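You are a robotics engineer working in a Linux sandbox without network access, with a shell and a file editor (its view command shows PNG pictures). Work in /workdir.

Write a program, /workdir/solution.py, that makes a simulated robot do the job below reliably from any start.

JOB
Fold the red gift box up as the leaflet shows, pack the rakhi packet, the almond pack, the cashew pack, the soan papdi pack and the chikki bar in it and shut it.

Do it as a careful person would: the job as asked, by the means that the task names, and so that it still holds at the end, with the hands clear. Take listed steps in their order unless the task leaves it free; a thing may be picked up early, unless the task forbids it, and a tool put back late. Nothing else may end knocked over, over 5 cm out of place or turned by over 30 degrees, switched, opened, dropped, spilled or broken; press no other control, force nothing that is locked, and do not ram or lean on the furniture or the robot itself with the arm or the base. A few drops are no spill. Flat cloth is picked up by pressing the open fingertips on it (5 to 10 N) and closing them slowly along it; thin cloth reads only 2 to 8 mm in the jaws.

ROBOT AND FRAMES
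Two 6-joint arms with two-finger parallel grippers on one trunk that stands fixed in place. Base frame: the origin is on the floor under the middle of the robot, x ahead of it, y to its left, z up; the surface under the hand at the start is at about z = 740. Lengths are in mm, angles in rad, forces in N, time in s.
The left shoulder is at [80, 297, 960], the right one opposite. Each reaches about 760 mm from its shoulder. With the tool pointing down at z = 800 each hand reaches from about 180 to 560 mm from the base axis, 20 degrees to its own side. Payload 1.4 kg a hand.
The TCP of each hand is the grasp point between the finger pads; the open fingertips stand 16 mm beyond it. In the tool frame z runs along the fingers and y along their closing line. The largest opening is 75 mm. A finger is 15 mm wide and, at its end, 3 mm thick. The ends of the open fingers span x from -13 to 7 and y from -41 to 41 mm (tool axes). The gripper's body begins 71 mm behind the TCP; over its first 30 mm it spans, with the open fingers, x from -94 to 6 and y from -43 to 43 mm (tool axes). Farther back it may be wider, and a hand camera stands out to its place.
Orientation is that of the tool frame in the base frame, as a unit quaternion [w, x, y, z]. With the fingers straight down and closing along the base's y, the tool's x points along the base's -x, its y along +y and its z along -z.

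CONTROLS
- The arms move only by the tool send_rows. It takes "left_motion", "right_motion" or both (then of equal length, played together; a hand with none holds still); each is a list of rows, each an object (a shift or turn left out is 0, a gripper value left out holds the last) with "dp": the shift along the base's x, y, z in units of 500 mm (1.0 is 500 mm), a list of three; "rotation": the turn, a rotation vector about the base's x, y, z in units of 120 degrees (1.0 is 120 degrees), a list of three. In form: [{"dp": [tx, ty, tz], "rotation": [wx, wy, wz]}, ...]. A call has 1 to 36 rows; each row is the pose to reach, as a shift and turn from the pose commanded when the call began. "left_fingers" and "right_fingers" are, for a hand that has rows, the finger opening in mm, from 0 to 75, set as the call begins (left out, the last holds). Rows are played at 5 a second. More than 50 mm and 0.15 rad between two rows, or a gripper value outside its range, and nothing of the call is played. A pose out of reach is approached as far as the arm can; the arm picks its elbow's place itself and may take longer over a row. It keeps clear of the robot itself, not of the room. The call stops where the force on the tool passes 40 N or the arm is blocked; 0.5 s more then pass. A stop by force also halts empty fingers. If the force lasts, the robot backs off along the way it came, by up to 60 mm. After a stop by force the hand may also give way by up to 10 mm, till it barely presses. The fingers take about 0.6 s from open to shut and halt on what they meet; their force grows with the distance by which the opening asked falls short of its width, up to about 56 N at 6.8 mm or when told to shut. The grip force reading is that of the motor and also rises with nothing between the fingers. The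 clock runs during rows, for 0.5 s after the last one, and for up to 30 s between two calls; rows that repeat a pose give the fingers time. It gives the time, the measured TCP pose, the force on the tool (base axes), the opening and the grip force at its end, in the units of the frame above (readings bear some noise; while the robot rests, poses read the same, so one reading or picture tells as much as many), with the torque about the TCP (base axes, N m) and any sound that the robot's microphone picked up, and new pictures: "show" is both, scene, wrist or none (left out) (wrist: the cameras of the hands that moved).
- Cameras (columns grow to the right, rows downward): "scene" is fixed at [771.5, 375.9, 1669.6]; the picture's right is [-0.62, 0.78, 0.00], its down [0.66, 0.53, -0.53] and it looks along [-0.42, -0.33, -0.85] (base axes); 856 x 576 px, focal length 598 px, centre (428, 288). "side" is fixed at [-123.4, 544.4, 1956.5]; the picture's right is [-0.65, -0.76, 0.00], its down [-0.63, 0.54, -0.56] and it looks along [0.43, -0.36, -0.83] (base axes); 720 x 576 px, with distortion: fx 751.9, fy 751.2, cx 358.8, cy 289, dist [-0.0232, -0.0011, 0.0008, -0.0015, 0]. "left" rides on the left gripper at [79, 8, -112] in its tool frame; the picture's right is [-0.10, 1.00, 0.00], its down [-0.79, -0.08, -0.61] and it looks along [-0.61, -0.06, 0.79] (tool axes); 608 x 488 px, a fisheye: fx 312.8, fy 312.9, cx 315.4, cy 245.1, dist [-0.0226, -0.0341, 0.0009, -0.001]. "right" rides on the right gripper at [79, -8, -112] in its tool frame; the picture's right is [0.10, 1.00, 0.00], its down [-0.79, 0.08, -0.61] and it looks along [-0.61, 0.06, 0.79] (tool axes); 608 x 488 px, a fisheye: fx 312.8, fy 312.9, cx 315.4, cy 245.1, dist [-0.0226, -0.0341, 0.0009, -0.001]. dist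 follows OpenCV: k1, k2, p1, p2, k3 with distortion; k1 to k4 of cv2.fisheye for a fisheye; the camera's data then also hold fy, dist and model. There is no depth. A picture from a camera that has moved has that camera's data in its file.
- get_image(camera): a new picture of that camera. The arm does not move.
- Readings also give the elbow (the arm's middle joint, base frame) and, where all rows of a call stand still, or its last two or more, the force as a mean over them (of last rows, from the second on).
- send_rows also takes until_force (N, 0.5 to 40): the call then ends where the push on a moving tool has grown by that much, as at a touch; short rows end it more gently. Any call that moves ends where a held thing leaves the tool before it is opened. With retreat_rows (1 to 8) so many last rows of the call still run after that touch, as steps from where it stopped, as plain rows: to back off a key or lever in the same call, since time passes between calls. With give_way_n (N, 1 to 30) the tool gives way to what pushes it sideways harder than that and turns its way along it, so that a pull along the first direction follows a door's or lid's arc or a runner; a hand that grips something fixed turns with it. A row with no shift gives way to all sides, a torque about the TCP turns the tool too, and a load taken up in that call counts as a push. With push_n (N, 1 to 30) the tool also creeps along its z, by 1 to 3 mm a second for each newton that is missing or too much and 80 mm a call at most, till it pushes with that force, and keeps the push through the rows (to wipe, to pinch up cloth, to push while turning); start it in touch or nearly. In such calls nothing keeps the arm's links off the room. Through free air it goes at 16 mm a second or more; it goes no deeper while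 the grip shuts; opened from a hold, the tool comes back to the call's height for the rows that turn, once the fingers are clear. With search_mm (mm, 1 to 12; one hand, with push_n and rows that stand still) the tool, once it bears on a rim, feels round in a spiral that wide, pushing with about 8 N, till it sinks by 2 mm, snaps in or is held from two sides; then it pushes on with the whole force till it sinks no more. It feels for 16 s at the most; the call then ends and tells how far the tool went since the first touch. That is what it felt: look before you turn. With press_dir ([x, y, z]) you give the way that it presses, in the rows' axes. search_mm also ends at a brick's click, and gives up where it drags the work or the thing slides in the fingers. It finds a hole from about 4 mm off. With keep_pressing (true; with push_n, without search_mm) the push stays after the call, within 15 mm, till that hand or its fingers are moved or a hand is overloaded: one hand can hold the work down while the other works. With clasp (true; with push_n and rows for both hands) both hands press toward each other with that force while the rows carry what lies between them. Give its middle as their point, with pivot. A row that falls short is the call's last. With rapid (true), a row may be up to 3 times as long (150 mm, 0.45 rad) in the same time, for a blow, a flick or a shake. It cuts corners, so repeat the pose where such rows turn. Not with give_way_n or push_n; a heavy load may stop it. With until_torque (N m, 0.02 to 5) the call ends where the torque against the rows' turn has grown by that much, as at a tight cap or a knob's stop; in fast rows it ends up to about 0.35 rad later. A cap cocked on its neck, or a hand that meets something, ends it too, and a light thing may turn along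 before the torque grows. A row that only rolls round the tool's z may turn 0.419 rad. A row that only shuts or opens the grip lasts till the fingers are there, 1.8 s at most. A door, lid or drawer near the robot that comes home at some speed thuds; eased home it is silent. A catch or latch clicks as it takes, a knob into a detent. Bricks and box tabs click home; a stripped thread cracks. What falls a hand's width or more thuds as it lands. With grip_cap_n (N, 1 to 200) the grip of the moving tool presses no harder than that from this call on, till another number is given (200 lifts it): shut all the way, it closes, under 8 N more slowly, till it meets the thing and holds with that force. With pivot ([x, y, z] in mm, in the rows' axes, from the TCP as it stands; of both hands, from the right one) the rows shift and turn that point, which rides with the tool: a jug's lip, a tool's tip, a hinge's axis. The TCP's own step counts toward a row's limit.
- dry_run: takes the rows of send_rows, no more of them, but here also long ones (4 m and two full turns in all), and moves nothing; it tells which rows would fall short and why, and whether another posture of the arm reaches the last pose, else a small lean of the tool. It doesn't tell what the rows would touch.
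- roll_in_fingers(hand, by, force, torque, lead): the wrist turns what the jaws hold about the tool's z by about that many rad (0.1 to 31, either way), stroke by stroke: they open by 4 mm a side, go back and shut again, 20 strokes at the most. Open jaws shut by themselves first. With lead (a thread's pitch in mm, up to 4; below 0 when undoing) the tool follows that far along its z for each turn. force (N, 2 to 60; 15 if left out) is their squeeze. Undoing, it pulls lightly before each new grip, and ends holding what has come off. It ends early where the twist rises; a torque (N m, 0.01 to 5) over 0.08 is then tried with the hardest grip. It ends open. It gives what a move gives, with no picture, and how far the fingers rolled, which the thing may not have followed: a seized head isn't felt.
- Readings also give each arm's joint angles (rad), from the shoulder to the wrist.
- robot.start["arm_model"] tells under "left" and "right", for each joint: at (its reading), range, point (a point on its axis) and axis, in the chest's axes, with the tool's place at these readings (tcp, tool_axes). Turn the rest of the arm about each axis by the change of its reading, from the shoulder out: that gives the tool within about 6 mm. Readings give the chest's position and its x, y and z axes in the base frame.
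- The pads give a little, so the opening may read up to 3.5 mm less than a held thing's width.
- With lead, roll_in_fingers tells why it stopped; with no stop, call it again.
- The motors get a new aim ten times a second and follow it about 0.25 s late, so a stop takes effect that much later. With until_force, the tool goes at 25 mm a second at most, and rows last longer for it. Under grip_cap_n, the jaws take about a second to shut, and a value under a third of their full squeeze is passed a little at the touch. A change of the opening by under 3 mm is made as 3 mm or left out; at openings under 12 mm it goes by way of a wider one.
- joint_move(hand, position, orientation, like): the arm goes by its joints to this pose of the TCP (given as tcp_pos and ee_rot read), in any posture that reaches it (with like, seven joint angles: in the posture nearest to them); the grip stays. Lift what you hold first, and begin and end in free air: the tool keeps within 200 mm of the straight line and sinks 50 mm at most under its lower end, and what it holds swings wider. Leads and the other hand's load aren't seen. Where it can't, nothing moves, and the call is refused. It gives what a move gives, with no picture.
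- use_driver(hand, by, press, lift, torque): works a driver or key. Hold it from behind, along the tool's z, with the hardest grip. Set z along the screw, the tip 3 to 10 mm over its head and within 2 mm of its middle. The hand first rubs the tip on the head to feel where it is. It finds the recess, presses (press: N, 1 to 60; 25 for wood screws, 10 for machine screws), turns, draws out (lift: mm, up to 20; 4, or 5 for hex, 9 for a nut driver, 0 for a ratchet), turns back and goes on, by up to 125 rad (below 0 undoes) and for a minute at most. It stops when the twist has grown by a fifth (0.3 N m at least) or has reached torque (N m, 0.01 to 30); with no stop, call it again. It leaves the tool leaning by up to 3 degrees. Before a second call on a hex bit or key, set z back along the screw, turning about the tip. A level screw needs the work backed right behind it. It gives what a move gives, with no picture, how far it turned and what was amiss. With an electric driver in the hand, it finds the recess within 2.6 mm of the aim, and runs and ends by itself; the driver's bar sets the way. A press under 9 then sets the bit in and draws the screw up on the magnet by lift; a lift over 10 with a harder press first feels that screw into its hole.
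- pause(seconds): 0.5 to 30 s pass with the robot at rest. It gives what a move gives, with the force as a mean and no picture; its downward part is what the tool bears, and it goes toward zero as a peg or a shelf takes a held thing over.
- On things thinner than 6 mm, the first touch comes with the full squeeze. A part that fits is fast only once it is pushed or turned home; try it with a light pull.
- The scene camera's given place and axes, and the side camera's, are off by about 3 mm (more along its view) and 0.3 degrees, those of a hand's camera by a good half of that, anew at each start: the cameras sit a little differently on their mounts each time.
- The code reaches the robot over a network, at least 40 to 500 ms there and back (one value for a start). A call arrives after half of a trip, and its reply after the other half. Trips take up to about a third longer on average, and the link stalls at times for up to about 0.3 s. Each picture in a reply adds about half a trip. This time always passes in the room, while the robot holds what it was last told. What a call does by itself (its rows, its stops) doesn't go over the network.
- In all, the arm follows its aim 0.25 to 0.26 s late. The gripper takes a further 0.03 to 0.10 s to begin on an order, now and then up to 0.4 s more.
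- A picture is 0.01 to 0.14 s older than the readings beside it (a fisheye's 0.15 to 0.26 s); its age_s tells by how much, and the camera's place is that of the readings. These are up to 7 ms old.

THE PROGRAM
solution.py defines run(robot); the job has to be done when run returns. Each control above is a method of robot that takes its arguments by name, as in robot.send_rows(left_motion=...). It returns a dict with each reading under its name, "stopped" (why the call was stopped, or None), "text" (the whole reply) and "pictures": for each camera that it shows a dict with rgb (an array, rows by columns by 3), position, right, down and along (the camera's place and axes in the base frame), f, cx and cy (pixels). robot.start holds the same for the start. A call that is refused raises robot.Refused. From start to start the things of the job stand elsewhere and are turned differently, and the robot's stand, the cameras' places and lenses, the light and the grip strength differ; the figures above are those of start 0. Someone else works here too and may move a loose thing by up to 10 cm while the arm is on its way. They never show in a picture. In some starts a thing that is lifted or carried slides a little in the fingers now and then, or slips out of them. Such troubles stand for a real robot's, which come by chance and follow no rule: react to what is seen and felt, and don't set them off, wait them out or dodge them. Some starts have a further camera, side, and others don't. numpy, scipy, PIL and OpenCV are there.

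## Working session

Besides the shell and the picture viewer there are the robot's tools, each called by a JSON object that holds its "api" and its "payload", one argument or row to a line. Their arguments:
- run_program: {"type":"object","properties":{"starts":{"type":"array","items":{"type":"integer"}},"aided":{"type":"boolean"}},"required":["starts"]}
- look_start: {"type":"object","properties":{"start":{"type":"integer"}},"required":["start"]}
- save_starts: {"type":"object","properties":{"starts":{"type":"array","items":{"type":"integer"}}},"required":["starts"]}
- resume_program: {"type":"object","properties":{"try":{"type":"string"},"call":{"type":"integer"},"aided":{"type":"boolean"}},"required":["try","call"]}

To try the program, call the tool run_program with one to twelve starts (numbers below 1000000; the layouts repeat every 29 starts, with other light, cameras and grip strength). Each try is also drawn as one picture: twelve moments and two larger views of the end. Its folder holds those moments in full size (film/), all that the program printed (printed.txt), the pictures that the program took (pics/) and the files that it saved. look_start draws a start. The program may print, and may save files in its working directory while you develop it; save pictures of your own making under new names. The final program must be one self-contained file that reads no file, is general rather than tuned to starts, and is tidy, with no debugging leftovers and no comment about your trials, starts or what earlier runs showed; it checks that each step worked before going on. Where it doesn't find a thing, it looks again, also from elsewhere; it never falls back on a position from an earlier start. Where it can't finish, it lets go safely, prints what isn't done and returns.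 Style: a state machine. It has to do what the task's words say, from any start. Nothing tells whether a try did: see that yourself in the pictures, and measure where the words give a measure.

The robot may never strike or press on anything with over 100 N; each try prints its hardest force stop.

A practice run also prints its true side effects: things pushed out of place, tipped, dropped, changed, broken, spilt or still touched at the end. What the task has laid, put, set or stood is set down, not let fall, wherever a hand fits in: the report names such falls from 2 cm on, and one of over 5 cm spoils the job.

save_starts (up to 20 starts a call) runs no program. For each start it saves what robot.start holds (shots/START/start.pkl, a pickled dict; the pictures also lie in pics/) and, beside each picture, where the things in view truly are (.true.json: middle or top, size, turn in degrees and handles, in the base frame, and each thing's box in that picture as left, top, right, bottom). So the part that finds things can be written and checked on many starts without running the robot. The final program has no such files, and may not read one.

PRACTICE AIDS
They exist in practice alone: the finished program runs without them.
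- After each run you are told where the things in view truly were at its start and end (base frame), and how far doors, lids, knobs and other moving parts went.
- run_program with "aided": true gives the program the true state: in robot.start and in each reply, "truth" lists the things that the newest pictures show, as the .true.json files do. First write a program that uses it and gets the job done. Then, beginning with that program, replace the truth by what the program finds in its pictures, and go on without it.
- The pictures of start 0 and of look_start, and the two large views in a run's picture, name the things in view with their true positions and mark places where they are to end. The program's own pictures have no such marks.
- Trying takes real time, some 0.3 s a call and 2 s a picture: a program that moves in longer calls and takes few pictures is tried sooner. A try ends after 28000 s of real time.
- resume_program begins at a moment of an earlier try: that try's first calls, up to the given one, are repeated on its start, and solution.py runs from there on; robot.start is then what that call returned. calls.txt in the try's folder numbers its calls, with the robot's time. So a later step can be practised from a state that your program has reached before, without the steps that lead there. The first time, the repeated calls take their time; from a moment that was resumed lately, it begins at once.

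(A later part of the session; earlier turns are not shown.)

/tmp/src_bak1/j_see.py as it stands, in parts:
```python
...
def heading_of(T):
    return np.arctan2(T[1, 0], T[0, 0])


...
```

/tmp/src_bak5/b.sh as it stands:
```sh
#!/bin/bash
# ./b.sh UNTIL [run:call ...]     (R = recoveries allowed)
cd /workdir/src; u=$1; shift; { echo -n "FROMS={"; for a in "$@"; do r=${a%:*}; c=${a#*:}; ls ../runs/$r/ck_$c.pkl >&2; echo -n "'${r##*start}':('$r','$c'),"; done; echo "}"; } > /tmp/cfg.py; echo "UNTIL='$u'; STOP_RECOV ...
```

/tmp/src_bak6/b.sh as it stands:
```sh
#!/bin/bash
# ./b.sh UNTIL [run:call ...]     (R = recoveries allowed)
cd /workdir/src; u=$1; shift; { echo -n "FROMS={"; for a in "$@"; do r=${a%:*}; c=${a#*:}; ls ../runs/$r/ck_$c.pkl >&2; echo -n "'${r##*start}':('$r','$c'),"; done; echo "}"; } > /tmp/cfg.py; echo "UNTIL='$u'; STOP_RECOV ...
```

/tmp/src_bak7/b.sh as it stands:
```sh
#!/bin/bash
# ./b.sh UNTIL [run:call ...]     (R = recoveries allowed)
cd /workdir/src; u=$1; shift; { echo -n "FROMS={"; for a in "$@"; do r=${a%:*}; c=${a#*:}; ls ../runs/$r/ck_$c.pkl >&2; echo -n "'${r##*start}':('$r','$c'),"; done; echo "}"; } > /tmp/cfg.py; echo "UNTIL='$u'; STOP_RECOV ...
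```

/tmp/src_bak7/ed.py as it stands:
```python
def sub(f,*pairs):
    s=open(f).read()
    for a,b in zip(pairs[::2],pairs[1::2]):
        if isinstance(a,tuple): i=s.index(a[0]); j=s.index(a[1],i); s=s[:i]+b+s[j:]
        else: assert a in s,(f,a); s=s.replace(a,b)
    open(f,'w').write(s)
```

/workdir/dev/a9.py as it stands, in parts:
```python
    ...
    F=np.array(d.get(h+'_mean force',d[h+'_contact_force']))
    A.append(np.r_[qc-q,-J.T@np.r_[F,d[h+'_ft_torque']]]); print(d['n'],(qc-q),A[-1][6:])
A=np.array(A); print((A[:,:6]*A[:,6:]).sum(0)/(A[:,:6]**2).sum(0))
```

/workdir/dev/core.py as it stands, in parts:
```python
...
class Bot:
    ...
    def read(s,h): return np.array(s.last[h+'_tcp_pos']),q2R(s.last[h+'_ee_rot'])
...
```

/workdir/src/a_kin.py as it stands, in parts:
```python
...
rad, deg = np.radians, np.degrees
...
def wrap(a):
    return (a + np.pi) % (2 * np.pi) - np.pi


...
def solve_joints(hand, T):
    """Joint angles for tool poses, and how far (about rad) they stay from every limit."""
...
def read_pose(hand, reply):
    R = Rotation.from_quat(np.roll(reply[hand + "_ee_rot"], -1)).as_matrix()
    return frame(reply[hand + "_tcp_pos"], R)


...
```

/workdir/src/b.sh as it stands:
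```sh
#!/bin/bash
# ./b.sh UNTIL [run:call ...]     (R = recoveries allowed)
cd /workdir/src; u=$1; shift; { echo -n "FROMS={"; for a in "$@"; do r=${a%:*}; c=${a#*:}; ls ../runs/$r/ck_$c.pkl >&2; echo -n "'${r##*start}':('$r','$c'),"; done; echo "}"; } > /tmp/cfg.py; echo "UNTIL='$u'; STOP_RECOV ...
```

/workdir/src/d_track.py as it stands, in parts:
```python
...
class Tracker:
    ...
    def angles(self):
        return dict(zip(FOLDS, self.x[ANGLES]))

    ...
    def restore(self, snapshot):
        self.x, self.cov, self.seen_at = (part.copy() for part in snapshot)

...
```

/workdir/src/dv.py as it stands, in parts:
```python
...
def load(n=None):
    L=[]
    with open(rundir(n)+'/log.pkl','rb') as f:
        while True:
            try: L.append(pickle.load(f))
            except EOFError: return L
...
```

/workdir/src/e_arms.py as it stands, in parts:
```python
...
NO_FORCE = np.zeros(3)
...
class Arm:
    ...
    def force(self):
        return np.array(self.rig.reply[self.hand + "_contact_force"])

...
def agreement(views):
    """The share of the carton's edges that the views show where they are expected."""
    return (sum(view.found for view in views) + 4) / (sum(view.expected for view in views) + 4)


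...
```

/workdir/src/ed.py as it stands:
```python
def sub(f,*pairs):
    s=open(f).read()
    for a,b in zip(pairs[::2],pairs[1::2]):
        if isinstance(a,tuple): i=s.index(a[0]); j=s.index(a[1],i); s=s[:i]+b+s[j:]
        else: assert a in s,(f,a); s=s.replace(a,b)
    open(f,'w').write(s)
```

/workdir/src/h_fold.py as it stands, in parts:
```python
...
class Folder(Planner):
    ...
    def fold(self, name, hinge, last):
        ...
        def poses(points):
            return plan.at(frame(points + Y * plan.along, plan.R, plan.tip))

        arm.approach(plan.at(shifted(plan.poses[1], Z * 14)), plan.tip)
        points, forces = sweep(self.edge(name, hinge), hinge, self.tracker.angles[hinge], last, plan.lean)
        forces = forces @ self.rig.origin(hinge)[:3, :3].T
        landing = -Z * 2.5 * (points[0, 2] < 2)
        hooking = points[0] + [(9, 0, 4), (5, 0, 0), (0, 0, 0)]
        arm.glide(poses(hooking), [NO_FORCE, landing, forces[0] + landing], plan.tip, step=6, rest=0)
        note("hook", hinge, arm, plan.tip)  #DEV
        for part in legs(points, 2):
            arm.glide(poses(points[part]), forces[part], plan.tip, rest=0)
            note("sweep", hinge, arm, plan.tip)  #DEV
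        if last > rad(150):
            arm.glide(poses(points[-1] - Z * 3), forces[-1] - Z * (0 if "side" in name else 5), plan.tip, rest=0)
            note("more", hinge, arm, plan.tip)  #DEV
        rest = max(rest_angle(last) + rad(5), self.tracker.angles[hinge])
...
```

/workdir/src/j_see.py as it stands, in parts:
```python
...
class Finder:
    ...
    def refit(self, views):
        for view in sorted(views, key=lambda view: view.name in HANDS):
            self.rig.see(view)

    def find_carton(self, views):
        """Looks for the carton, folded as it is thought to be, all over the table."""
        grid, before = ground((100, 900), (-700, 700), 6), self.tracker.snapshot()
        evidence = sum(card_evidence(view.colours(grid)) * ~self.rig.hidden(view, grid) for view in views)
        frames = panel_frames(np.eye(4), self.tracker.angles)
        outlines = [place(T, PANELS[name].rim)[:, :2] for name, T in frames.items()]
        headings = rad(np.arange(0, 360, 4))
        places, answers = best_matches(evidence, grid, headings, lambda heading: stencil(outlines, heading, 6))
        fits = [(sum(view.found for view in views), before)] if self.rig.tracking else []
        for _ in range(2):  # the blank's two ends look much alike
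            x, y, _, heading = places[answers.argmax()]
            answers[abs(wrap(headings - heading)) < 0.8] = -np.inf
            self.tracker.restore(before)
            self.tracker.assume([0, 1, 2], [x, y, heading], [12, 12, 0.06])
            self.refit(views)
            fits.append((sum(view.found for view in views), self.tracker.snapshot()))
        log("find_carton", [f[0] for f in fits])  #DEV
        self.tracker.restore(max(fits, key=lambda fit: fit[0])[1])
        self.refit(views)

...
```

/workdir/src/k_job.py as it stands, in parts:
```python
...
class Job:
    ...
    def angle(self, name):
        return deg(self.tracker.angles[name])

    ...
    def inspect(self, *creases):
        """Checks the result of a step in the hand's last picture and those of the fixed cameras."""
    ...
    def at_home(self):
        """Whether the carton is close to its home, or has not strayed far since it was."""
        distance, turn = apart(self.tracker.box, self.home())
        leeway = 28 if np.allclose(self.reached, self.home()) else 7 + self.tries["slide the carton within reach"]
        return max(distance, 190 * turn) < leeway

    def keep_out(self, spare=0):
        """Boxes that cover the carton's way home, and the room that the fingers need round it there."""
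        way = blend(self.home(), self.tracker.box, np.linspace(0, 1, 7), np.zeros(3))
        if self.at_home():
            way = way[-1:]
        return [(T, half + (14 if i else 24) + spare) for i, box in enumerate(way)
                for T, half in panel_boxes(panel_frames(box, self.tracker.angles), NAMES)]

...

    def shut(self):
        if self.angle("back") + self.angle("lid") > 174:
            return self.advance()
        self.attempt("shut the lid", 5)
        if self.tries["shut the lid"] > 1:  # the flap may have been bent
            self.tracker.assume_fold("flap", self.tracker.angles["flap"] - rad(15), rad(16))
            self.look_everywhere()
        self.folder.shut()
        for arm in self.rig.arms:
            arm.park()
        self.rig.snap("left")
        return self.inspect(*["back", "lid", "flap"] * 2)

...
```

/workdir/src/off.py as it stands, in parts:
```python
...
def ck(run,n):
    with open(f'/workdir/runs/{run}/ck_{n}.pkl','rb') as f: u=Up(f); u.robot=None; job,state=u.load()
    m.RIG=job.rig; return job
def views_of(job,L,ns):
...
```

```bash
cd /workdir/src; cat > /tmp/e.py <<'EOF'
from ed import sub
sub('j_see.py','''        headings = rad(np.arange(0, 360, 4))
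''','''        span = 44 if self.tracker.angles["lid"] > rad(60) else 180  # with its lid down, the box looks alike all round
        headings = wrap(heading_of(self.tracker.box) + rad(np.arange(-span, span, 4)))
''')
sub('k_job.py','''        if self.at_home():
            self.reached, self.tries''','''        if self.at_home() or self.is_shut():
            self.reached, self.tries''',
'''    def shut(self):
        if self.angle("back") + self.angle("lid") > 174:
''','''    def is_shut(self):
        return self.angle("back") + self.angle("lid") > 174

    def shut(self):
        if self.is_shut():
''')
EOF
./pp /tmp/e.py; cd ../runs; for s in 1030 1032 1024; do n=$(grep -n "STOP stopped.*force on the tool" 082_start$s/out.txt | cut -d: -f1); for k in $n; do echo "== $s"; sed -n "$((k-9)),$((k+2))p" 082_start$s/out.txt | cut -c1-230; done; done
```

```text
== 1030
118   lean 24 [-3.1 64.1 -5.7] aim [ 0.1 64.6 -6. ] w 58.0 g 13.3 F [ 3. -1. 27.] tr 64 0.10 side+=23 [417.0, 23.0, 741.0] 180.0 
119   lean 36 [-4.9 63.8 -5.8] aim [ 0.1 64.6 -6. ] w 55.6 g 8.7 F [ 0. -2. 28.] tr 69 0.08 side+=35 [417.0, 23.0, 741.0] 180.0 
121 see right 156/170  [ 0.9 -0.9] -0.3 
121 CK SIDES [417.  22.] 180 top=3 inner=8 side+=14 wing+=13
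121 t=267 FOLD THE SIDE+  right score 1.29 at [129.  61.  23.] z [0.15, 0.5, -0.85] x [0.1, -0.9, -0.5] | left score 0.75 at [ -7. -65.  19.] z [-0.24, -0.41, -0.88] x [-0.4, -0.8, 0.5] gap 39
123 see left 129/142  [ 0.8 -0.6] -0.2 
124   press left 24 [ 0.   0.6 28.5]
125 see right 159/168  [ 0.7 -0.7] -0.2 
125    settle right [ 0.2  0.1 -0.7] [ 0.   0.2  0.  -0.2 -0.1 -0. ]
126 STOP stopped in row 5 (right hand): the force on the tool passed its limit at 40 N (the readings are from after the stop); the commanded pose is now the measured one []
126   trail [[38.05, 0.12]]
126 TROUBLE stopped in row 5 (right hand): the force on the tool passed its limit at 40 N (the readings are from after the stop); the commanded pose is now the measured one 
== 1032
52 t=100 PRY UP THE INNER  left score 1.47 at [  17. -170.   17.] z [0.0, -0.05, -1.0] x [-1.0, -0.1, 0.0] 
53 see left 140/150  [ 0.3 -1.4] -0.4 
54 see left 145/159  [ 0.3 -1.3] -0.4 
54    settle left [-0.   1.   0.2] [ 0.1 -0.  -0.   0.1  0.   0.3]
55   land [59.8 19.  -5.4] aim [57.9 18.  -1.4] w 70.6 g 0.3 F [-1.  1.  9.] tr 21 0.04  [414.0, 26.0, 742.0] -176.0 
57   seat [53.9 19.4 -7.4] aim [53.6 18.8 -5.3] w 59.8 g 5.6 F [-1.  0. 24.] tr 51 0.10  [414.0, 28.0, 742.0] -176.0 
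59   nip [54.1 20.8 -8.1] aim [53.5 19.4 -7.3] w 59.0 g 13.9 F [-0.  1. 27.] tr 62 0.15  [414.0, 28.0, 742.0] -176.0 
60   lean 14 [-6.5 20.3 -4.8] aim [-4.4 19.7 -5.1] w 58.7 g 11.5 F [ 2.  0. 26.] tr 54 0.10 top=7 inner=6 [414.0, 28.0, 742.0] -176.0 
61   lean 29 [-7.  20.2 -4.3] aim [-4.4 19.7 -5.1] w 56.9 g 11.0 F [ 1.  1. 27.] tr 60 0.05 top=14 inner=14 [414.0, 28.0, 742.0] -176.0 
62 STOP stopped in row 6 (left hand): the force on the tool passed its limit at 40 N (the readings are from after the stop); the commanded pose is now the measured one []
62   trail [[89.04, 0.2]]
64 see left 125/142  [ 0.2 -1.9] -0.4 
== 1032
87   lean 24 [ -5.3 -59.3  -3.7] aim [ -2.7 -58.5  -4.7] w 59.8 g 15.3 F [ 3. -0. 27.] tr 53 0.06 side+=24 [412.0, 27.0, 741.0] -176.0 
88   lean 36 [ -6.7 -59.4  -3.7] aim [ -2.7 -58.5  -4.7] w 58.3 g 8.5 F [ 2. -0. 26.] tr 68 0.12 side+=36 [412.0, 27.0, 741.0] -176.0 
90 see left 133/156  [ 1.2 -1.3] -0.4 
90 CK SIDES [413.  26.] -176 top=2 inner=4 side+=13 wing+=12
90 t=177 FOLD THE SIDE+  right score 1.29 at [130.  61.  23.] z [0.12, 0.51, -0.85] x [0.1, -0.9, -0.5] | left score 0.88 at [ -7. -64.  19.] z [-0.34, -0.32, -0.88] x [-0.6, -0.6, 0.5] gap 44
92 see right 172/179  [ 0.5 -1.2] -0.4 
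93   press left 24 [ 4.  -0.9 25.1]
94 see right 147/155  [ 0.6 -1.5] -0.3 
94    settle right [-0.7 -1.7  0.3] [-0.1 -0.3  0.4  0.  -0.1  0.1]
95 STOP stopped in row 4 (right hand): the force on the tool passed its limit at 40 N (the readings are from after the stop); the commanded pose is now the measured one []
95   trail [[42.03, 0.13]]
95 TROUBLE stopped in row 4 (right hand): the force on the tool passed its limit at 40 N (the readings are from after the stop); the commanded pose is now the measured one 
== 1024
314   lean 24 [-12.7 -21.3  -7.6] aim [ -8.6 -24.1  -6.3] w 49.3 g 11.1 F [ 2. -0. 24.] tr 118 0.34 wing-=24 [400.0, 48.0, 742.0] -178.0 
315   lean 26 [-12.5 -21.9  -8.8] aim [ -8.6 -24.1  -6.3] w 42.5 g 0.0 F [ 1. -1. 17.] tr 116 0.35 wing-=11 [399.0, 48.0, 742.0] -179.0 
317 see right 91/92  [ 1.7 -2.1] 0.3 
317 CK FLAPS [401.  46.] -179 front=89 top=90 inner=90 side+=89 fore+=90 aft+=87 wing+=94 side-=88 fore-=90 aft-=84 wing-=10
317 t=636 FOLD THE WING-  right score 1.68 at [-118.  257.   24.] z [-0.17, 0.25, -0.95] x [0.0, 1.0, 0.3] | left score 0.25 at [ 38. 174.  20.] z [0.47, -0.16, -0.87] x [-0.8, 0.3, -0.5] gap 26
319 see left 149/162  [ 1.6 -2.1] 0.4 
320   press left 18 [-1.1  0.  21. ]
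321 see right 85/88  [ 1.7 -2.1] 0.4 
321    settle right [-1.1  0.6  1.1] [ 0.  -0.8  1.3 -0.8  0.1  0.2]
322 STOP stopped in row 4 (right hand): the force on the tool passed its limit at 40 N (the readings are from after the stop); the commanded pose is now the measured one []
322   trail [[44.03, 0.15]]
322 TROUBLE stopped in row 4 (right hand): the force on the tool passed its limit at 40 N (the readings are from after the stop); the commanded pose is now the measured one 
```

```bash
cd /workdir/src; cat dv.py off.py; sed -n 1,200p a_kin.py; grep -n "^126\|^125\|^ *126" ../runs/082_start1030/calls.txt | cut -c1-1500
```

```text
# offline helpers
import sys,glob,pickle,time; sys.path.insert(0,'/workdir/src')
from d_track import *
from PIL import Image
np.set_printoptions(precision=1,suppress=True,linewidth=220)
def rundir(n):
    if '_' in str(n): a,b=n.split('_'); return f'/workdir/runs/{int(a):03d}_start{b}'
    return sorted(glob.glob(f'/workdir/runs/{int(n):03d}_*'))[0] if n is not None else sorted(glob.glob('/workdir/runs/*'))[-1]
def load(n=None):
    L=[]
    with open(rundir(n)+'/log.pkl','rb') as f:
        while True:
            try: L.append(pickle.load(f))
            except EOFError: return L
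def pic(d,c):
    p=dict(d['pictures'][c])
    if p['rgb'].ndim<3: p['rgb']=cv2.imdecode(p['rgb'],1)
    return p
def sheet(ims,cols=3,scale=1,path='/tmp/a.png',gain=1):
    h=max(i.shape[0] for i in ims); w=max(i.shape[1] for i in ims)
    ims=[np.pad(i,((0,h-i.shape[0]),(0,w-i.shape[1]),(0,0))) for i in ims]; ims+=[ims[0]*0]*(-len(ims)%cols)
    g=np.vstack([np.hstack(ims[i:i+cols]) for i in range(0,len(ims),cols)])
    g=np.clip(g*float(gain),0,255).astype('u1')
    Image.fromarray(cv2.resize(g,None,fx=scale,fy=scale,interpolation=cv2.INTER_AREA)).save(path)
def label(im,t): im=np.ascontiguousarray(im); cv2.putText(im,str(t),(5,22),0,.7,(255,255,0),2); return im
TN={'front':'front wall','top':'wall top','inner':'inner wall','back':'back wall','lid':'lid','flap':'lid flap'}
for s,w in(('+','right'),('-','left')): TN.update({'side'+s:w+' side','fore'+s:w+' front ear','aft'+s:w+' back ear','wing'+s:w+' lid wing'})
def truth(r): return {x['name'].replace('red gift box ',''):x for x in (r['truth']['things'] if isinstance(r['truth'],dict) else r['truth'])}
def tang(r): t=truth(r); return {k:t[v]['now'] for k,v in TN.items() if v in t and 'now' in t[v]}
def overlay(view,tr=None,scale=1):
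    im=cv2.resize(view.rgb,None,fx=scale,fy=scale,interpolation=cv2.INTER_CUBIC)
    if hasattr(view,'fit'):
        panel,px,n,off,found=view.fit
        for p,m,o,f in zip(px,n,off,found): cv2.circle(im,tuple(np.round((p*scale-.5)*16).astype(int)),20,(0,255,0) if f and abs(o)<1.5 else (255,255,0) if f else (0,120,255),-1,cv2.LINE_AA,4)
    return im
import json
def shot(n):
    s=pickle.load(open(f'/workdir/shots/{n}/start.pkl','rb')); T={}
    for f in glob.glob(f'/workdir/shots/{n}/pics/*.true.json'): T.update({t['name']:t for t in json.load(open(f))['things']})
    return s,T
def ortho(view,x0=100,x1=900,y0=-750,y1=650,res=2,z=740):
    X_,Y_=np.meshgrid(np.arange(x1,x0,-res),np.arange(y1,y0,-res),indexing='ij'); px=view.project(np.stack([X_,Y_,0*X_+z],-1).astype(float))
    return (view.sample(px)*view.shows(px,1)[...,None]).astype('u1')
import sys,os; sys.path.insert(0,'/workdir/src')
src=open('/workdir/solution.py').read()
import types; m=types.ModuleType('solution'); sys.modules['solution']=m; exec(compile(src,'solution.py','exec'),m.__dict__)
from solution import *
import dv
os.chdir('/tmp')
def ck(run,n):
    with open(f'/workdir/runs/{run}/ck_{n}.pkl','rb') as f: u=Up(f); u.robot=None; job,state=u.load()
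    m.RIG=job.rig; return job
def views_of(job,L,ns):
    V=[]
    for d in L:
        if d['n'] in ns:
            job.rig.reply={k:v for k,v in d.items() if k!='pictures'}
            for c in d['pictures']:
                v=job.rig.view(c,dv.pic(d,c)); V.append(v)
    return V
"""Folds the gift box up from its flat blank, packs the five gifts in it and shuts it."""
import heapq
import re
from collections import Counter
from contextlib import suppress
from enum import Enum, auto
from itertools import product

import cv2
import numpy as np
from scipy.spatial.distance import cdist
from scipy.spatial.transform import Rotation

# ---------------------------------------------------------------- geometry

X, Y, Z = np.eye(3)
rad, deg = np.radians, np.degrees
TABLE = 740.0
CROSS = np.array([np.cross(np.eye(3), axis).ravel() for axis in np.eye(3)])


def norm(v):
    return np.linalg.norm(v, axis=-1)


def unit(v):
    return v / (norm(v)[..., None] + 1e-12)


def wrap(a):
    return (a + np.pi) % (2 * np.pi) - np.pi


def skew(v):
    return (v @ CROSS).reshape(*np.shape(v), 3)


def spin(v):
    """Rotation matrices of rotation vectors."""
    a = norm(v)[..., None, None] + 1e-12
    k = skew(v) / a
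    return np.eye(3) + np.sin(a) * k + (1 - np.cos(a)) * k @ k


def about(axis, a):
    return spin(np.asarray(a, float)[..., None] * axis)


def rotvec(R):
    return Rotation.from_matrix(R).as_rotvec()


def flip(R):
    return np.swapaxes(R, -1, -2)


def apply(R, v):
    return (R @ np.asarray(v, float)[..., None])[..., 0]


def frame(p, R=np.eye(3), point=np.zeros(3)):
    """The poses (4 x 4) with axes R that bring their own point to p."""
    p = np.asarray(p, float) - apply(R, point)
    T = np.zeros((*p.shape[:-1], 4, 4))
    T[..., :3, :3], T[..., :3, 3], T[..., 3, 3] = R, p, 1
    return T


def place(T, point):
    return apply(T[..., :3, :3], point) + T[..., :3, 3]


def local(T, p):
    return apply(flip(T[..., :3, :3]), p - T[..., :3, 3])


def shifted(T, by):
    return frame(T[..., :3, 3] + by, T[..., :3, :3])


def blend(A, B, t, point):
    """Poses between A and B along which the given tool point goes straight."""
    a, b = place(A, point), place(B, point)
    turn = rotvec(B[:3, :3] @ A[:3, :3].T)
    return frame(a + t[:, None] * (b - a), spin(t[:, None] * turn) @ A[:3, :3], point)


def apart(A, B):
    return norm(A[:3, 3] - B[:3, 3]), norm(rotvec(B[:3, :3] @ A[:3, :3].T))


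def level_poses(places):
    """The poses for rows of x, y, z and heading."""
    return frame(places[..., :3], about(Z, places[..., 3]))


def heading_of(T):
    return np.arctan2(T[1, 0], T[0, 0])


def box_gap(centres, radii, boxes):
    """The least gap between each set of balls and the boxes (pose, half size)."""
    gap = np.full(centres.shape[:-2], np.inf)
    for T, half in boxes:
        outside = np.maximum(abs((centres - T[:3, 3]) @ T[:3, :3]) - half, 0)
        gap = np.minimum(gap, (norm(outside) - radii).min(-1))
    return gap


# ---------------------------------------------------------------- the arms' build

HANDS = ("left", "right")
SIDE = {"left": 1, "right": -1}
DOWN = np.diag([-1.0, 1, -1])
FLANGE = np.array([[0.0, 0, 1], [0, 1, 0], [-1, 0, 0]])
WRIST = np.array([44.0, 0, 166.3])
TIP = np.array([1.0, 0, 16])
UPPER, FORE = 264.0, np.array([245.0, 0, 60])
LOW = np.array([-2.5, -1.536, -1.536, -1.536, -1.536, -2.059])
HIGH = np.array([2.5, 2.059, 1.483, 1.536, 1.536, 2.059])
STIFFNESS = np.array([80, 80, 80, 10.5, 10.5, 10.5]) * 900  # N mm a rad
FRICTION_LAG = np.array([3, 10.5, 5, 4.3, 5, 4.6]) / 1000  # rad


def shoulder(hand):
    return np.array([60.0, 300 * SIDE[hand], 960])


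def chain(hand, q):
    """The tool's pose, and a point on and the direction of each joint's axis."""
    R = about(Z, q[..., 0])
    start = shoulder(hand) + 20 * R[..., 0]
    axes = [R[..., 2]] + [R[..., 1]] * 3
    R = R @ about(Y, q[..., 1])
    elbow = start + UPPER * R[..., 2]
    R = R @ about(Y, q[..., 2])
    knuckle = elbow + R @ FORE
    R = R @ about(Y, q[..., 3])
    wrist = knuckle + 74 * R[..., 0]
    axes.append(R[..., 2])
    R = R @ about(Z, q[..., 4])
    axes.append(R[..., 0])
    R = R @ about(X, q[..., 5]) @ FLANGE
    points = [shoulder(hand) + 0 * start, start, elbow, knuckle, wrist, wrist]
    return frame(wrist + R @ WRIST, R), np.stack(points, -2), np.stack(axes, -2)


def solve_joints(hand, T):
    """Joint angles for tool poses, and how far (about rad) they stay from every limit."""
    w = place(T, -WRIST) - shoulder(hand)
    heading = np.arctan2(w[..., 1], w[..., 0])
    M = about(Z, -heading) @ T[..., :3, :3] @ FLANGE.T
    pitch = np.arctan2(-M[..., 2, 0], M[..., 0, 0])
    r = norm(w[..., :2]) - 20 - 74 * np.cos(pitch)
    z = w[..., 2] + 74 * np.sin(pitch)
    fore, span = norm(FORE), np.hypot(r, z)
    bend = np.arccos(np.clip((span**2 - UPPER**2 - fore**2) / (2 * UPPER * fore), -1, 1))
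    lift = np.arctan2(r, z) - np.arctan2(fore * np.sin(bend), UPPER + fore * np.cos(bend))
    elbow = bend - np.arctan2(FORE[0], FORE[2])
    q = np.stack([heading, lift, elbow, pitch - lift - elbow, np.arcsin(np.clip(M[..., 1, 0], -1, 1)),
                  np.arctan2(-M[..., 1, 2], M[..., 1, 1])], -1)
    return q, np.minimum(np.minimum(q - LOW, HIGH - q).min(-1), (UPPER + fore - 8 - span) / 100)


def read_pose(hand, reply):
    R = Rotation.from_quat(np.roll(reply[hand + "_ee_rot"], -1)).as_matrix()
    return frame(reply[hand + "_tcp_pos"], R)


# Balls (x, z, radius in the tool frame) that fill a finger, the fingertip first.
FINGER = np.array([(0.5, 12, 4), (1, 0, 5), (-13, 2, 4), (0, -14, 6), (-14, -12, 6), (-27, -12, 5), (-1, -31, 8),
                   (-21, -29, 8), (-42, -28, 7), (-4, -52, 11), (-31, -50, 11), (-59, -42, 9), (-80, -56, 12)], float)
PALM = [(x, y, -91, 21) for x in (-74, -44, -14) for y in (-23, 0, 23)]
PALM += [(-44, 0, -128, 40), (-44, 0, -166, 40), (15, 0, -128, 14), (45, 0, -128, 14)]
TIP_BALLS = 6


def balls(hand, q, opening, burden=()):
    """Centres and radii of balls that fill the arm and its burden; the first TIP_BALLS are the ends of the fingers."""
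    T, points, axes = chain(hand, q)
    own = [(x, s * (opening / 2 + 0.7 * r), z, r) for x, z, r in FINGER for s in (1, -1)]
    own = np.array(own + PALM + [(79, 8 * SIDE[hand], -114, 23)] + list(burden))
    centres = [place(T[..., None, :, :], own[:, :3]), points[..., 4:5, :] + axes[..., 4:5, :] * [[30], [56]]]
    radii = [own[:, 3], [36, 34]]
    for joint, count, radius in ((4, 2, 40), (3, 5, 46), (2, 4, 50)):
        a, b = points[..., joint, None, :], points[..., joint - 1, None, :]
        centres.append(a + (b - a) * np.linspace(0, 1, count + 1)[1:, None])
        radii.append([radius] * count)
    return np.concatenate(centres, -2), np.concatenate(radii)


125:125 278.1 s send_rows
126:126 280.1 s send_rows
```

```bash
cd /workdir/src; cat > /tmp/s.py <<'EOF'
from dv import *
import glob,re
for out in sorted(glob.glob('/workdir/runs/0[678]*/out.txt')):
    txt=open(out).read().split('\n')
    for i,l in enumerate(txt):
        if 'STOP stopped' in l and 'force on the tool' in l:
            n=int(l.split()[0]); hand='left' if '(left' in l else 'right'
            step=[x for x in txt[:i] if ' t=' in x]
            step=step[-1] if step else ''
            run=out.split('/')[-2]
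            try: L={d['n']:d for d in load(run.replace('start',''))}
            except Exception as e: continue
            if n not in L or n-1 not in L: continue
            d,p=L[n],L[n-1]
            q=solve_joints(hand,read_pose(hand,p))[0]; q2=solve_joints(hand,read_pose(hand,d))[0]
            print(run,n,' '.join(step.split()[2:5]),hand,l.split('row')[1][:3],'prev',txt[i-1].split()[1:3],'F',np.array(d[hand+'_contact_force']),'T',np.round(d[hand+'_ft_torque'],2).tolist(),'q',deg(q).round(),'dq',deg(q2-q),'dp',np.array(d[hand+'_tcp_pos'])-p[hand+'_tcp_pos'])
EOF
./pp /tmp/s.py | cut -c1-300
```

```text
061_start47 123 FOLD THE SIDE- right  4  prev ['settle', 'right'] F [ 2.7  1.8 -0.4] T [-0.03, -0.06, -0.02] q [ 25.  68. -44.  57.  32. -59.] dq [ 0.   0.2  3.2 -2.8  0.3  0. ] dp [ -4.9  -1.3 -15.4]
061_start52 357 SET DOWN THE left  12 prev ['see', 'left'] F [0.2 0.2 0.8] T [-0.01, 0.0, -0.01] q [-41.  49. -11.  48.   7. -42.] dq [ 42.7   1.1   4.1 -16.6  -6.7  14.6] dp [143.9 284.9 -22.5]
068_start65 148 FOLD THE SIDE- right  4  prev ['settle', 'right'] F [2.  0.6 1.3] T [-0.01, -0.05, 0.0] q [ 25.  66. -42.  56.  29. -60.] dq [-0.   0.3  3.3 -3.1 -0.1  0.1] dp [ -4.3  -2.2 -16.9]
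068_start66 124 PRY UP THE left  6  prev ['lean', '24'] F [ 0.1 -0.6  1. ] T [0.02, 0.06, 0.05] q [-46.  41.  14.  46. -14.  39.] dq [  3.7   6.9 -10.4  13.8  -7.1   5.5] dp [-1.2  3.6  8. ]
069_start59 131 FOLD THE SIDE- left  4  prev ['settle', 'left'] F [ 0.4 -0.8  0.7] T [-0.01, -0.02, -0.03] q [-19.  62. -34.  56. -32.  67.] dq [-0.1  1.1  1.3 -1.3 -0.   0.1] dp [ -5.1   0.8 -14.4]
069_start61 49 PRY UP THE left  6  prev ['lean', '29'] F [ 0.6 -0.1  0.3] T [0.07, 0.04, -0.05] q [-26.  48.   2.  52.  18. -30.] dq [ -4.5   8.3 -12.3  16.1  10.3  -7.5] dp [-4.3  0.6 11.3]
069_start75 98 FOLD THE SIDE+ left  4  prev ['settle', 'left'] F [-0.2  0.8 -0.4] T [0.0, -0.01, 0.02] q [-45.  12.  57. -10. -14.  40.] dq [ 1.1  3.8  0.6 -3.1 -0.6  1.3] dp [  0.7   6.2 -16.6]
069_start83 152 FOLD THE SIDE- left  4  prev ['settle', 'left'] F [ 0.  -0.4  0.2] T [0.01, 0.01, -0.02] q [-19.  65. -38.  60. -31.  65.] dq [ 0.   0.5  2.4 -1.8  0.   0.1] dp [ -6.    2.3 -14. ]
071_start1009 408 DRAW THE SOAN left  7  prev ['settle', 'left'] F [-0.9  0.5 -0.6] T [0.03, -0.06, 0.02] q [ -6.  65. -29.  13.  16. -15.] dq [  1.4 -10.   23.6 -11.7  -0.5   1. ] dp [-58.8  18.8 -16.6]
078_start1014 90 PRY UP THE left  6  prev ['lean', '24'] F [-0.3 -0.5  0. ] T [0.03, 0.03, 0.05] q [-45.  41.  13.  47. -11.  44.] dq [  3.5   6.9 -10.9  13.8  -6.    5.2] dp [1.4 3.4 7.6]
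078_start1016 136 FOLD THE SIDE- left  4  prev ['settle', 'left'] F [ 3.  -0.2  1. ] T [0.01, -0.07, 0.01] q [-18.  65. -39.  60. -31.  68.] dq [ 0.   1.   1.4 -1.4 -0.   0.7] dp [ -3.9   1.7 -14.3]
082_start1023 78 PRY UP THE left  6  prev ['lean', '29'] F [ 0.9 -0.2  0.5] T [0.09, 0.06, -0.04] q [-27.  44.   8.  48.  17. -36.] dq [ -4.7   8.1 -11.8  15.8   9.6  -7.5] dp [-4.6 -0.5  9.8]
082_start1024 322 FOLD THE WING- right  4  prev ['settle', 'right'] F [-0.4 -0.2 -0.6] T [-0.03, -0.01, 0.01] q [  1.  64. -34.  68.  14.  87.] dq [-0.   0.1  3.6 -2.9 -0.4  0. ] dp [ -7.8  -1.3 -15.8]
082_start1030 126 FOLD THE SIDE+ right  5  prev ['settle', 'right'] F [-0.4  0.6  0.3] T [0.03, -0.03, 0.0] q [ 49.  18.  48.  -7.  13. -44.] dq [-0.7  3.5  0.2 -2.   0.4 -0.7] dp [ -0.2  -5.7 -17.9]
082_start1032 62 PRY UP THE left  6  prev ['lean', '29'] F [-0.3  0.1  1. ] T [0.03, 0.03, -0.07] q [-25.  48.   0.  52.  18. -31.] dq [ -4.2   7.2 -10.8  14.3   9.7  -6.8] dp [-4.4  0.6 10.2]
082_start1032 95 FOLD THE SIDE+ right  4  prev ['settle', 'right'] F [0.4 0.4 0.8] T [-0.01, 0.02, 0.01] q [ 46.  18.  48.  -4.  16. -44.] dq [-0.7  3.7 -0.2 -1.9  0.3 -0.8] dp [  0.8  -4.2 -17.2]
```

```bash
cd /workdir/src; cat > /tmp/e.py <<'EOF'
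from ed import sub
sub('h_fold.py','''[NO_FORCE, landing, forces[0] + landing], plan.tip, step=6, rest=0)''','''[NO_FORCE, landing, forces[0] + landing], plan.tip, step=2.7, rest=0)''')
EOF
./pp /tmp/e.py; cd ../runs; for s in 1026 1031 1032; do grep -B3 "SHUT THE LID" 082_start$s/out.txt | grep "CK" | cut -c1-40; done; n=$(grep -n "no free way" 082_start1027/out.txt | cut -d: -f1); sed -n "$((n-14)),$((n+3))p" 082_start1027/out.txt | cut -c1-220; cat ../src/i_pack.py
```

```text
473 CK PACK [387.  43.] -176 front=89 to
429 CK PACK [387.  48.] -178 front=88 to
446 CK PACK [385.  44.] -178 front=89 to
370 see side 156/163  [ 0.6 -3.1] 0.2 top=87/80 inner=88/99
370 find_pack chikki bar [ 399.8 -310.2  747.8] [90. 40. 17.] 0.4 0.64
370 CK PACK [386.  44.] -178 front=88 top=87 inner=88 back=18 flap=78 side+=88 fore+=89 aft+=89 wing+=91 side-=88 fore-=90 aft-=87 wing-=95
370 t=728 PICK UP THE CHIKKI BAR  right score 1.19 at [ -2. 351.  20.] z [-0.05, -0.17, -0.98] x [0.3, 0.9, -0.2] 
370 t=728 SET DOWN THE CHIKKI BAR  right score 1.14 at [ 8. 39. 40.] z [0.17, 0.01, -0.98] x [-1.0, -0.0, -0.2] 
371 see right 54/57  [ 0.6 -3.1] 0.2 top=87/80 inner=88/99
371   confirm chikki bar [0.  2.1 2.8] 0.44
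372 see scene 25/28  [ 0.6 -3.1] 0.2 top=87/80 inner=88/99
373 see side 149/154  [ 0.6 -3.1] 0.2 top=87/80 inner=88/99
373   confirm chikki bar [0.  2.1 2.8] 0.44
373   seen [ 3.7 -0.5 33. ] aim [ 3.3 -0.4 32.9] w 63.6 g 0.0 F [-0. -2. -0.] tr 2 0.01  [385.0, 47.0, 741.0] -178.0 err [ 0.8 -1.2  2.5] -0 tilt 0
374    settle right [-2.6  0.1 -1.5] [-0.   0.2  0.1  0.3  0.   0. ]
375    settle right [1.2 0.2 0.6] [ 0.1 -0.1 -0.1 -0.1 -0.   0.1]
377   grip [ 6.   0.7 -6.3] aim [ 6.5  0.  -5. ] w 39.4 g 14.9 F [-0. -1.  1.] tr 2 0.00  [385.0, 47.0, 741.0] -178.0 err [ 1.8 -1.2  1.5] -0 tilt 0
378 TROUBLE no free way for the right arm 
378 CK PACK [386.  44.] -178 front=88 top=87 inner=88 back=19 flap=78 side+=88 fore+=89 aft+=89 wing+=91 side-=88 fore-=90 aft-=87 wing-=95
385 resync right [-2.4  0.5 -4.5]
387 see left 114/117  [-1.8 -3.4] 0.5 top=87/80 inner=88/99
from h_fold import *  #DEV
# ---------------------------------------------------------------- moving the packs

SIZES = {"rakhi packet": (110, 40, 17), "almond pack": (70, 50, 20), "cashew pack": (70, 50, 20),
         "soan papdi pack": (55, 55, 20), "chikki bar": (90, 40, 17)}
# Where each pack's middle goes in the box's frame, or how far off the middle of the pack that it goes on.
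BERTHS = {"rakhi packet": (0, 46, None), "almond pack": (-41, -22, None), "cashew pack": (41, -22, None),
          "soan papdi pack": (3, 2, "almond pack"), "chikki bar": (0, 0, "rakhi packet")}
HOLD = np.array([(-86, -58), (86, 76)])  # the part of the floor where the lid's wings and flap do not come down


class Pack:
    def __init__(self, name, pose):
        self.name, self.size, self.pose = name, np.array(SIZES[name], float), pose
        self.seat = None  # its pose in the box's frame, once it is packed

    @property
    def box(self):
        return self.pose, self.size / 2

    @property
    def standing(self):
        return self.size[2] > self.size[1]

    def turns(self):
        """The turns that leave the pack's shape as it is."""
        return frame(np.zeros(3), about(Z, rad(np.arange(0, 360, 90 if self.size[0] == self.size[1] else 180))))

    def gap(self, poses, boxes):
        """For each pose of the pack, the least gap to the boxes."""
        footprint = np.array(list(product(np.linspace(-0.5, 0.5, 7), np.linspace(-0.5, 0.5, 4), [0]))) * self.size
        return box_gap(place(poses[..., None, :, :], footprint), 0, boxes)

    def edges(self):
        """Points on the pack's upper and lower edges, and their outward normals."""
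        rows = [(np.roll((s, along), axis), up, np.roll((s, 0), axis))
                for axis, s, up in product((0, 1), (1, -1), (1, -1))
                for along in np.linspace(-0.85, 0.85, 7 if up > 0 else 4)]
        return np.array([(*p, up) for p, up, _ in rows]) * self.size / 2, np.array([(*n, 0.0) for _, _, n in rows])

    def filling(self, pose):
        """Balls (x, y, z, radius) that fill the pack in that pose."""
        inner = self.size / 2 - 8
        centres = place(pose, np.array(list(product(np.linspace(-1, 1, 5), (-1, 1), [0]))) * inner)
        return np.c_[centres, np.full(len(centres), 11)]


def pick_step(pack, play):
    ways = []
    for turn, tilt in product(pack.turns(), rad([0, -10, 10, -20, 20, -32, 32])):
        R = turn[:3, :3] @ DOWN @ about(Y, tilt)
        tip, grasp = lowest_corner(R), frame(np.zeros(3), R, (-2, 0, 8))
        grasp = shifted(grasp, Z * (3.5 - pack.size[2] / 2 - place(grasp, tip)[2]))
        ways.append(Way([shifted(grasp, Z * 40), grasp], tip, abs(tilt)))
    return Step("pick up the " + pack.name, pack.name, ways, min(pack.size[1] + play, 75), [pack.name])


def set_step(pack, pick, origin, spots):
    """Setting a pack, held as by that pick, down at one of the spots (pose, cost)."""
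    ways = []
    for (spot, cost), turn in product(spots, pack.turns()):
        down = spot @ turn @ pick.poses[1]
        rise = 72 - spot[2, 3] + pack.size[2] / 2 if origin == "box" else 35
        ways.append(Way([shifted(down, Z * rise), down], pick.tip, cost, spot=spot @ turn))
    return Step("set down the " + pack.name, origin, ways, pack.size[1] + 9, [pack.name])


def draw_step(pack, moves):
    """Pressing on a pack, best just over its far edge, and sliding it by one of the moves (shift, cost)."""
    ways = []
    slants = [(10, 0), (25, 0), (38, 0), (46, 0), *product((44, 52, 60), (90, -90))]  # rolled, the hand reaches farther
    for heading, (tilt, roll), (move, cost) in product(range(-80, 81, 16), slants, moves):
        R = about(Z, rad(heading)) @ DOWN @ about(Y, -rad(tilt)) @ about(Z, rad(roll))
        tip = lowest_corner(R, -10 * np.clip(R[2, 1] / 0.15, -1, 1))
        to_edge = 0.5 / abs(unit(move) @ pack.pose[:3, :3] / pack.size).max()
        for behind, sunk, risk in (to_edge + 5, 3, -2.5), (0.6 * to_edge, 0, -1.3), (3, 0, -0.4), (-5, 0, 0.8):
            top = pack.pose[:3, 3] + Z * (pack.size[2] / 2 - sunk) - behind * unit(move)
            poses = frame([top + Z * 38, top, top + move, top + move + Z * 38], R, tip)
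            ways.append(Way(np.linalg.inv(pack.pose) @ poses, tip, cost + R[2, 2] + risk))
    return Step("draw the " + pack.name + " nearer", pack.name, ways, 14, [pack.name], force=4)


class Packer(Planner):
    """The steps that move a pack."""

    def __init__(self, rig, finder):
        super().__init__(rig)
        self.finder = finder

    def others(self, pack):
        return [other.box for other in self.rig.packs.values() if other is not pack]

    def berths(self, pack):
        """Free spots (pose, cost) for the pack in the box."""
        x, y, under = BERTHS[pack.name]
        middle = np.array([x, y, CARD + pack.size[2] / 2])
        if under in self.rig.packs and self.rig.packs[under].seat is not None:
            middle += self.rig.packs[under].seat[:3, 3] * (1, 1, 0) + Z * SIZES[under][2]
        elif under:
            middle[:2] = BERTHS[under][:2]
        offsets = np.array(list(product(range(-9, 10, 3), range(-9, 10, 3), [0])))
        spots = frame(middle + offsets)
        beyond = np.maximum(HOLD[0] - spots[:, :2, 3], spots[:, :2, 3] - HOLD[1]) + pack.size[:2] / 2
        gap = pack.gap(self.tracker.box @ spots, self.others(pack))
        costs = norm(offsets) / 25 + np.maximum(beyond + 3, 0).sum(1) / 6 + np.maximum(9 - gap, 0) / 5
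        return [(spots[i], costs[i]) for i in np.argsort(costs)[:25] if gap[i] > 2 and beyond[i].max() <= 1]

    def remoteness(self, pack, points):
        """How awkward the points are for the hand on the pack's side of the carton."""
        side = np.sign(pack.pose[1, 3] - self.tracker.box[1, 3] - 1e-3)
        return norm(points[:, :2] - (420, 380 * side)) / 300

    def stands(self, pack, keep_out):
        """Free spots (pose, cost) for the pack on the table, within easy reach."""
        grid = product(range(250, 660, 20), range(-650, 700, 20), [TABLE + pack.size[2] / 2], rad([0, 45, 90, 135]))
        spots = level_poses(np.array(list(grid)))
        spots = spots[self.remoteness(pack, spots[:, :3, 3]) < 1.1]
        beyond_edge = frame([self.rig.table_edge - 500, 0, TABLE]), np.array([500, 2000, 100])
        gap = pack.gap(spots, self.others(pack) + list(self.rig.furniture.values()))
        free = (gap > 14) & (pack.gap(spots, keep_out) > 2) & (pack.gap(spots, [beyond_edge]) > 15)
        costs = norm(spots[:, :3, 3] - pack.pose[:3, 3]) / 400 + self.remoteness(pack, spots[:, :3, 3])
        costs += np.maximum(36 - gap, 0) / 15 + abs(spots[:, 1, 0]) / 4 + np.maximum(320 - spots[:, 0, 3], 0) / 30
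        return [(spots[i], costs[i]) for i in np.argsort(costs) if free[i]][:60]

    def draws(self, pack, stands):
        """Free ways (shift, cost) along which the pack can slide, best to where it can be picked up."""
        moves = np.array([length * about(Z, a)[0] for length in (50, 85, 120) for a in rad(np.arange(0, 360, 20))])
        poses = shifted(pack.pose, moves[:, None] * np.linspace(0.25, 1, 6)[:, None])
        gaps = pack.gap(poses, self.rig.solids([pack.name]) + panel_boxes(self.tracker.frames(), NAMES[1:]))
        ends = poses[:, -1, :3, 3]
        costs = 4 * self.remoteness(pack, ends) + np.maximum(25 - gaps[:, -1], 0) / 10
        free = (gaps.min(1) > 9) & (ends[:, 0] > self.rig.table_edge + 60)
        if pack.standing:  # a short pull across it lays it flat
            free &= (abs(unit(moves) @ pack.pose[:3, 1]) > 0.86) & (norm(moves) < 60)
        start, draws = pack.pose, []
        for i in [i for i in np.argsort(costs) if free[i]][:14]:
            pack.pose = poses[i, -1]
            draws.append((moves[i], costs[i] + 3 * (self.choose_carry(pack, "room", stands[::3]) is None)))
        pack.pose = start
        return draws

    def choose_carry(self, pack, origin, spots):
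        """The best plans of one arm for picking the pack up and setting it down; or None."""
        for play in (24, 11) if spots and not pack.standing else ():
            pairs = [(pick, plan) for arm in self.arms for pick in self.rank(pick_step(pack, play), arm)[:10]
                     for plan in self.rank(set_step(pack, pick, origin, spots), arm)[:1]]
            if pairs:
                return max(pairs, key=lambda pair: pair[0].score + pair[1].score)
        return None

    def reach_for(self, pack, plan):
        """Goes over the pack and has a close look; tells whether it still lies as the plan takes it to."""
        arm, planned = plan.arm, pack.pose
        arm.other.park()
        arm.travel(plan.hover(), plan.opening, rest=1, look=True)
        close_look = self.rig.views[-1:]
        self.rig.verify()
        if not self.finder.confirm(pack, close_look):
            raise Trouble(f"the {pack.name} is not where it was")
        pack.pose = min(pack.pose @ pack.turns(), key=lambda pose: apart(pose, planned)[1])
        note("seen", pack.name, arm, plan.tip)  #DEV
        if (np.array(apart(pack.pose, planned)) > (9, 0.14)).any():
            return False
        arm.glide(plan.hover(), tip=plan.tip)
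        arm.settle()
        return True

    def check_grip(self, arm, pack):
        if abs(arm.opening - pack.size[1]) > 7 or arm.squeeze < 3:
            raise Trouble(f"the {pack.name} is not in the fingers")

    def carry(self, pack, pick, plan):
        """Picks the pack up and sets it down as planned, unless it has been moved."""
        arm = pick.arm
        note(pick.step.title, "", pick); note(plan.step.title, "", plan)  #DEV
        if not self.reach_for(pack, pick):
            return
        arm.glide(pick.at(pick.poses[1]), tip=pick.tip, step=12, rest=0)
        arm.stay(5, fingers=0, cap=15)
        note("grip", pack.name, arm, pick.tip)  #DEV
        self.check_grip(arm, pack)
        pack.seat, arm.held, arm.grasp = None, pack, np.linalg.inv(pick.poses[1])
        arm.rise(40)
        self.check_grip(arm, pack)
        arm.travel(plan.hover())
        arm.approach(plan.hover(), plan.tip)
        self.check_grip(arm, pack)
        held(self, arm, pack)  #DEV
        down = plan.at(plan.poses[1])
        arm.glide(shifted(down, Z * 22), tip=plan.tip, step=14)
        arm.settle(1.5)
        arm.glide([down, down], [NO_FORCE, -Z * 2], plan.tip, step=8)
        note("down", "box", arm, plan.tip)  #DEV
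        self.check_grip(arm, pack)
        arm.held, pack.pose = None, plan.at(plan.spot)
        arm.stay(2, fingers=plan.opening)
        arm.glide(plan.hover(), tip=plan.tip, step=18, look=True)
        self.finder.confirm(pack, self.rig.views[-1:])
        seat = np.linalg.inv(self.tracker.box) @ pack.pose
        corners = place(seat, pack.edges()[0])[:, :2]
        inside = ((corners > HOLD[0] - 7) & (corners < HOLD[1] + 7)).all()
        if pack.name in self.rig.packs and plan.step.origin == "box" and inside:
            pack.seat = seat
        placed(self, pack, plan)  #DEV

    def draw(self, pack, keep_out):
        """Slides a pack that the fingers cannot take as it lies."""
        moves = self.draws(pack, self.stands(pack, keep_out))
        pair = moves and self.choose(draw_step(pack, moves))
        if not pair:
            raise Trouble(f"the {pack.name} is out of reach")
        plan = pair[0]
        note(plan.step.title, "", plan)  #DEV
        if self.reach_for(pack, plan):
            arm, (down, end) = plan.arm, plan.at(plan.poses[1:3])
            move = end[:3, 3] - down[:3, 3]
            push = 0.45 * unit(move) - Z
            strain = load_offset(arm.hand, self.tracker.joints(arm.hand, down)[0], push, plan.tip)[1]
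            push *= min(6, 0.6 / strain)  # an arm that gives way any further counts as blocked
            arm.glide([shifted(down, Z * 10), down, down], [NO_FORCE, NO_FORCE, Z * push[2]], plan.tip, 12, rest=0)
            arm.glide(end, push, plan.tip, step=10)
            note("drawn", pack.name, plan.arm, plan.tip)  #DEV
            pack.pose = shifted(pack.pose, move)
            self.let_go(plan, rest=1, look=True)
            self.finder.find_packs(self.rig.views[-1:] + self.rig.snap(), [pack.name])

    def put_aside(self, pack, keep_out):
        """Brings the pack to a free spot on the table, or else a neighbour that leaves the fingers no room."""
        crowd = [other for other in self.rig.loose_packs() if pack.gap(pack.pose, [other.box]) < 25]
        for mover in sorted(crowd, key=lambda other: other is not pack):
            pair = self.choose_carry(mover, "room", self.stands(mover, keep_out + [pack.box] * (mover is not pack)))
            if pair:
                return self.carry(mover, *pair)
        return self.draw(pack, keep_out)
```

```bash
cd /workdir/src; R=6 ./b.sh END; cat > /tmp/s.py <<'EOF'
from off import *
for run,c,ns in (('082_start1026',473,(493,494,495)),('082_start1031',429,(450,451,452)),('082_start1032',446,(469,470,471))):
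    job=ck(run,c); L=dv.load(run[1:].replace('start','')); D={d['n']:d for d in L}
    job.tracker.restore(D[ns[-1]]['state']); V=views_of(job,L,ns); job.rig.views=V
    job.finder.refit(V); job.rig.snap=lambda: []
    job.rig.views=V[:1]; job.rig.snap=lambda:V[1:]
    try: job.inspect(*["back","lid","flap"]*2)
    except Trouble as e: print('T',e)
    print(run,job.tracker.x[:2],deg(job.tracker.x[2]),agreement(V),job.angle('back'),job.angle('lid'),job.angle('flap'),job.is_shut())
EOF
./pp /tmp/s.py
```

```text
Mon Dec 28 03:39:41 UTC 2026
082_start1026 [387.8  41.4] -175.67990553926603 0.8867924528301887 90.97520671403005 88.36910058293952 90.0 True
082_start1031 [387.9  48.5] -178.1197026910011 0.900990099009901 90.07914346894596 89.29592249558185 90.0 True
082_start1032 [386.4  41.7] -177.41022961087936 0.8632478632478633 90.35301930725808 89.2588674506956 90.0 True
```

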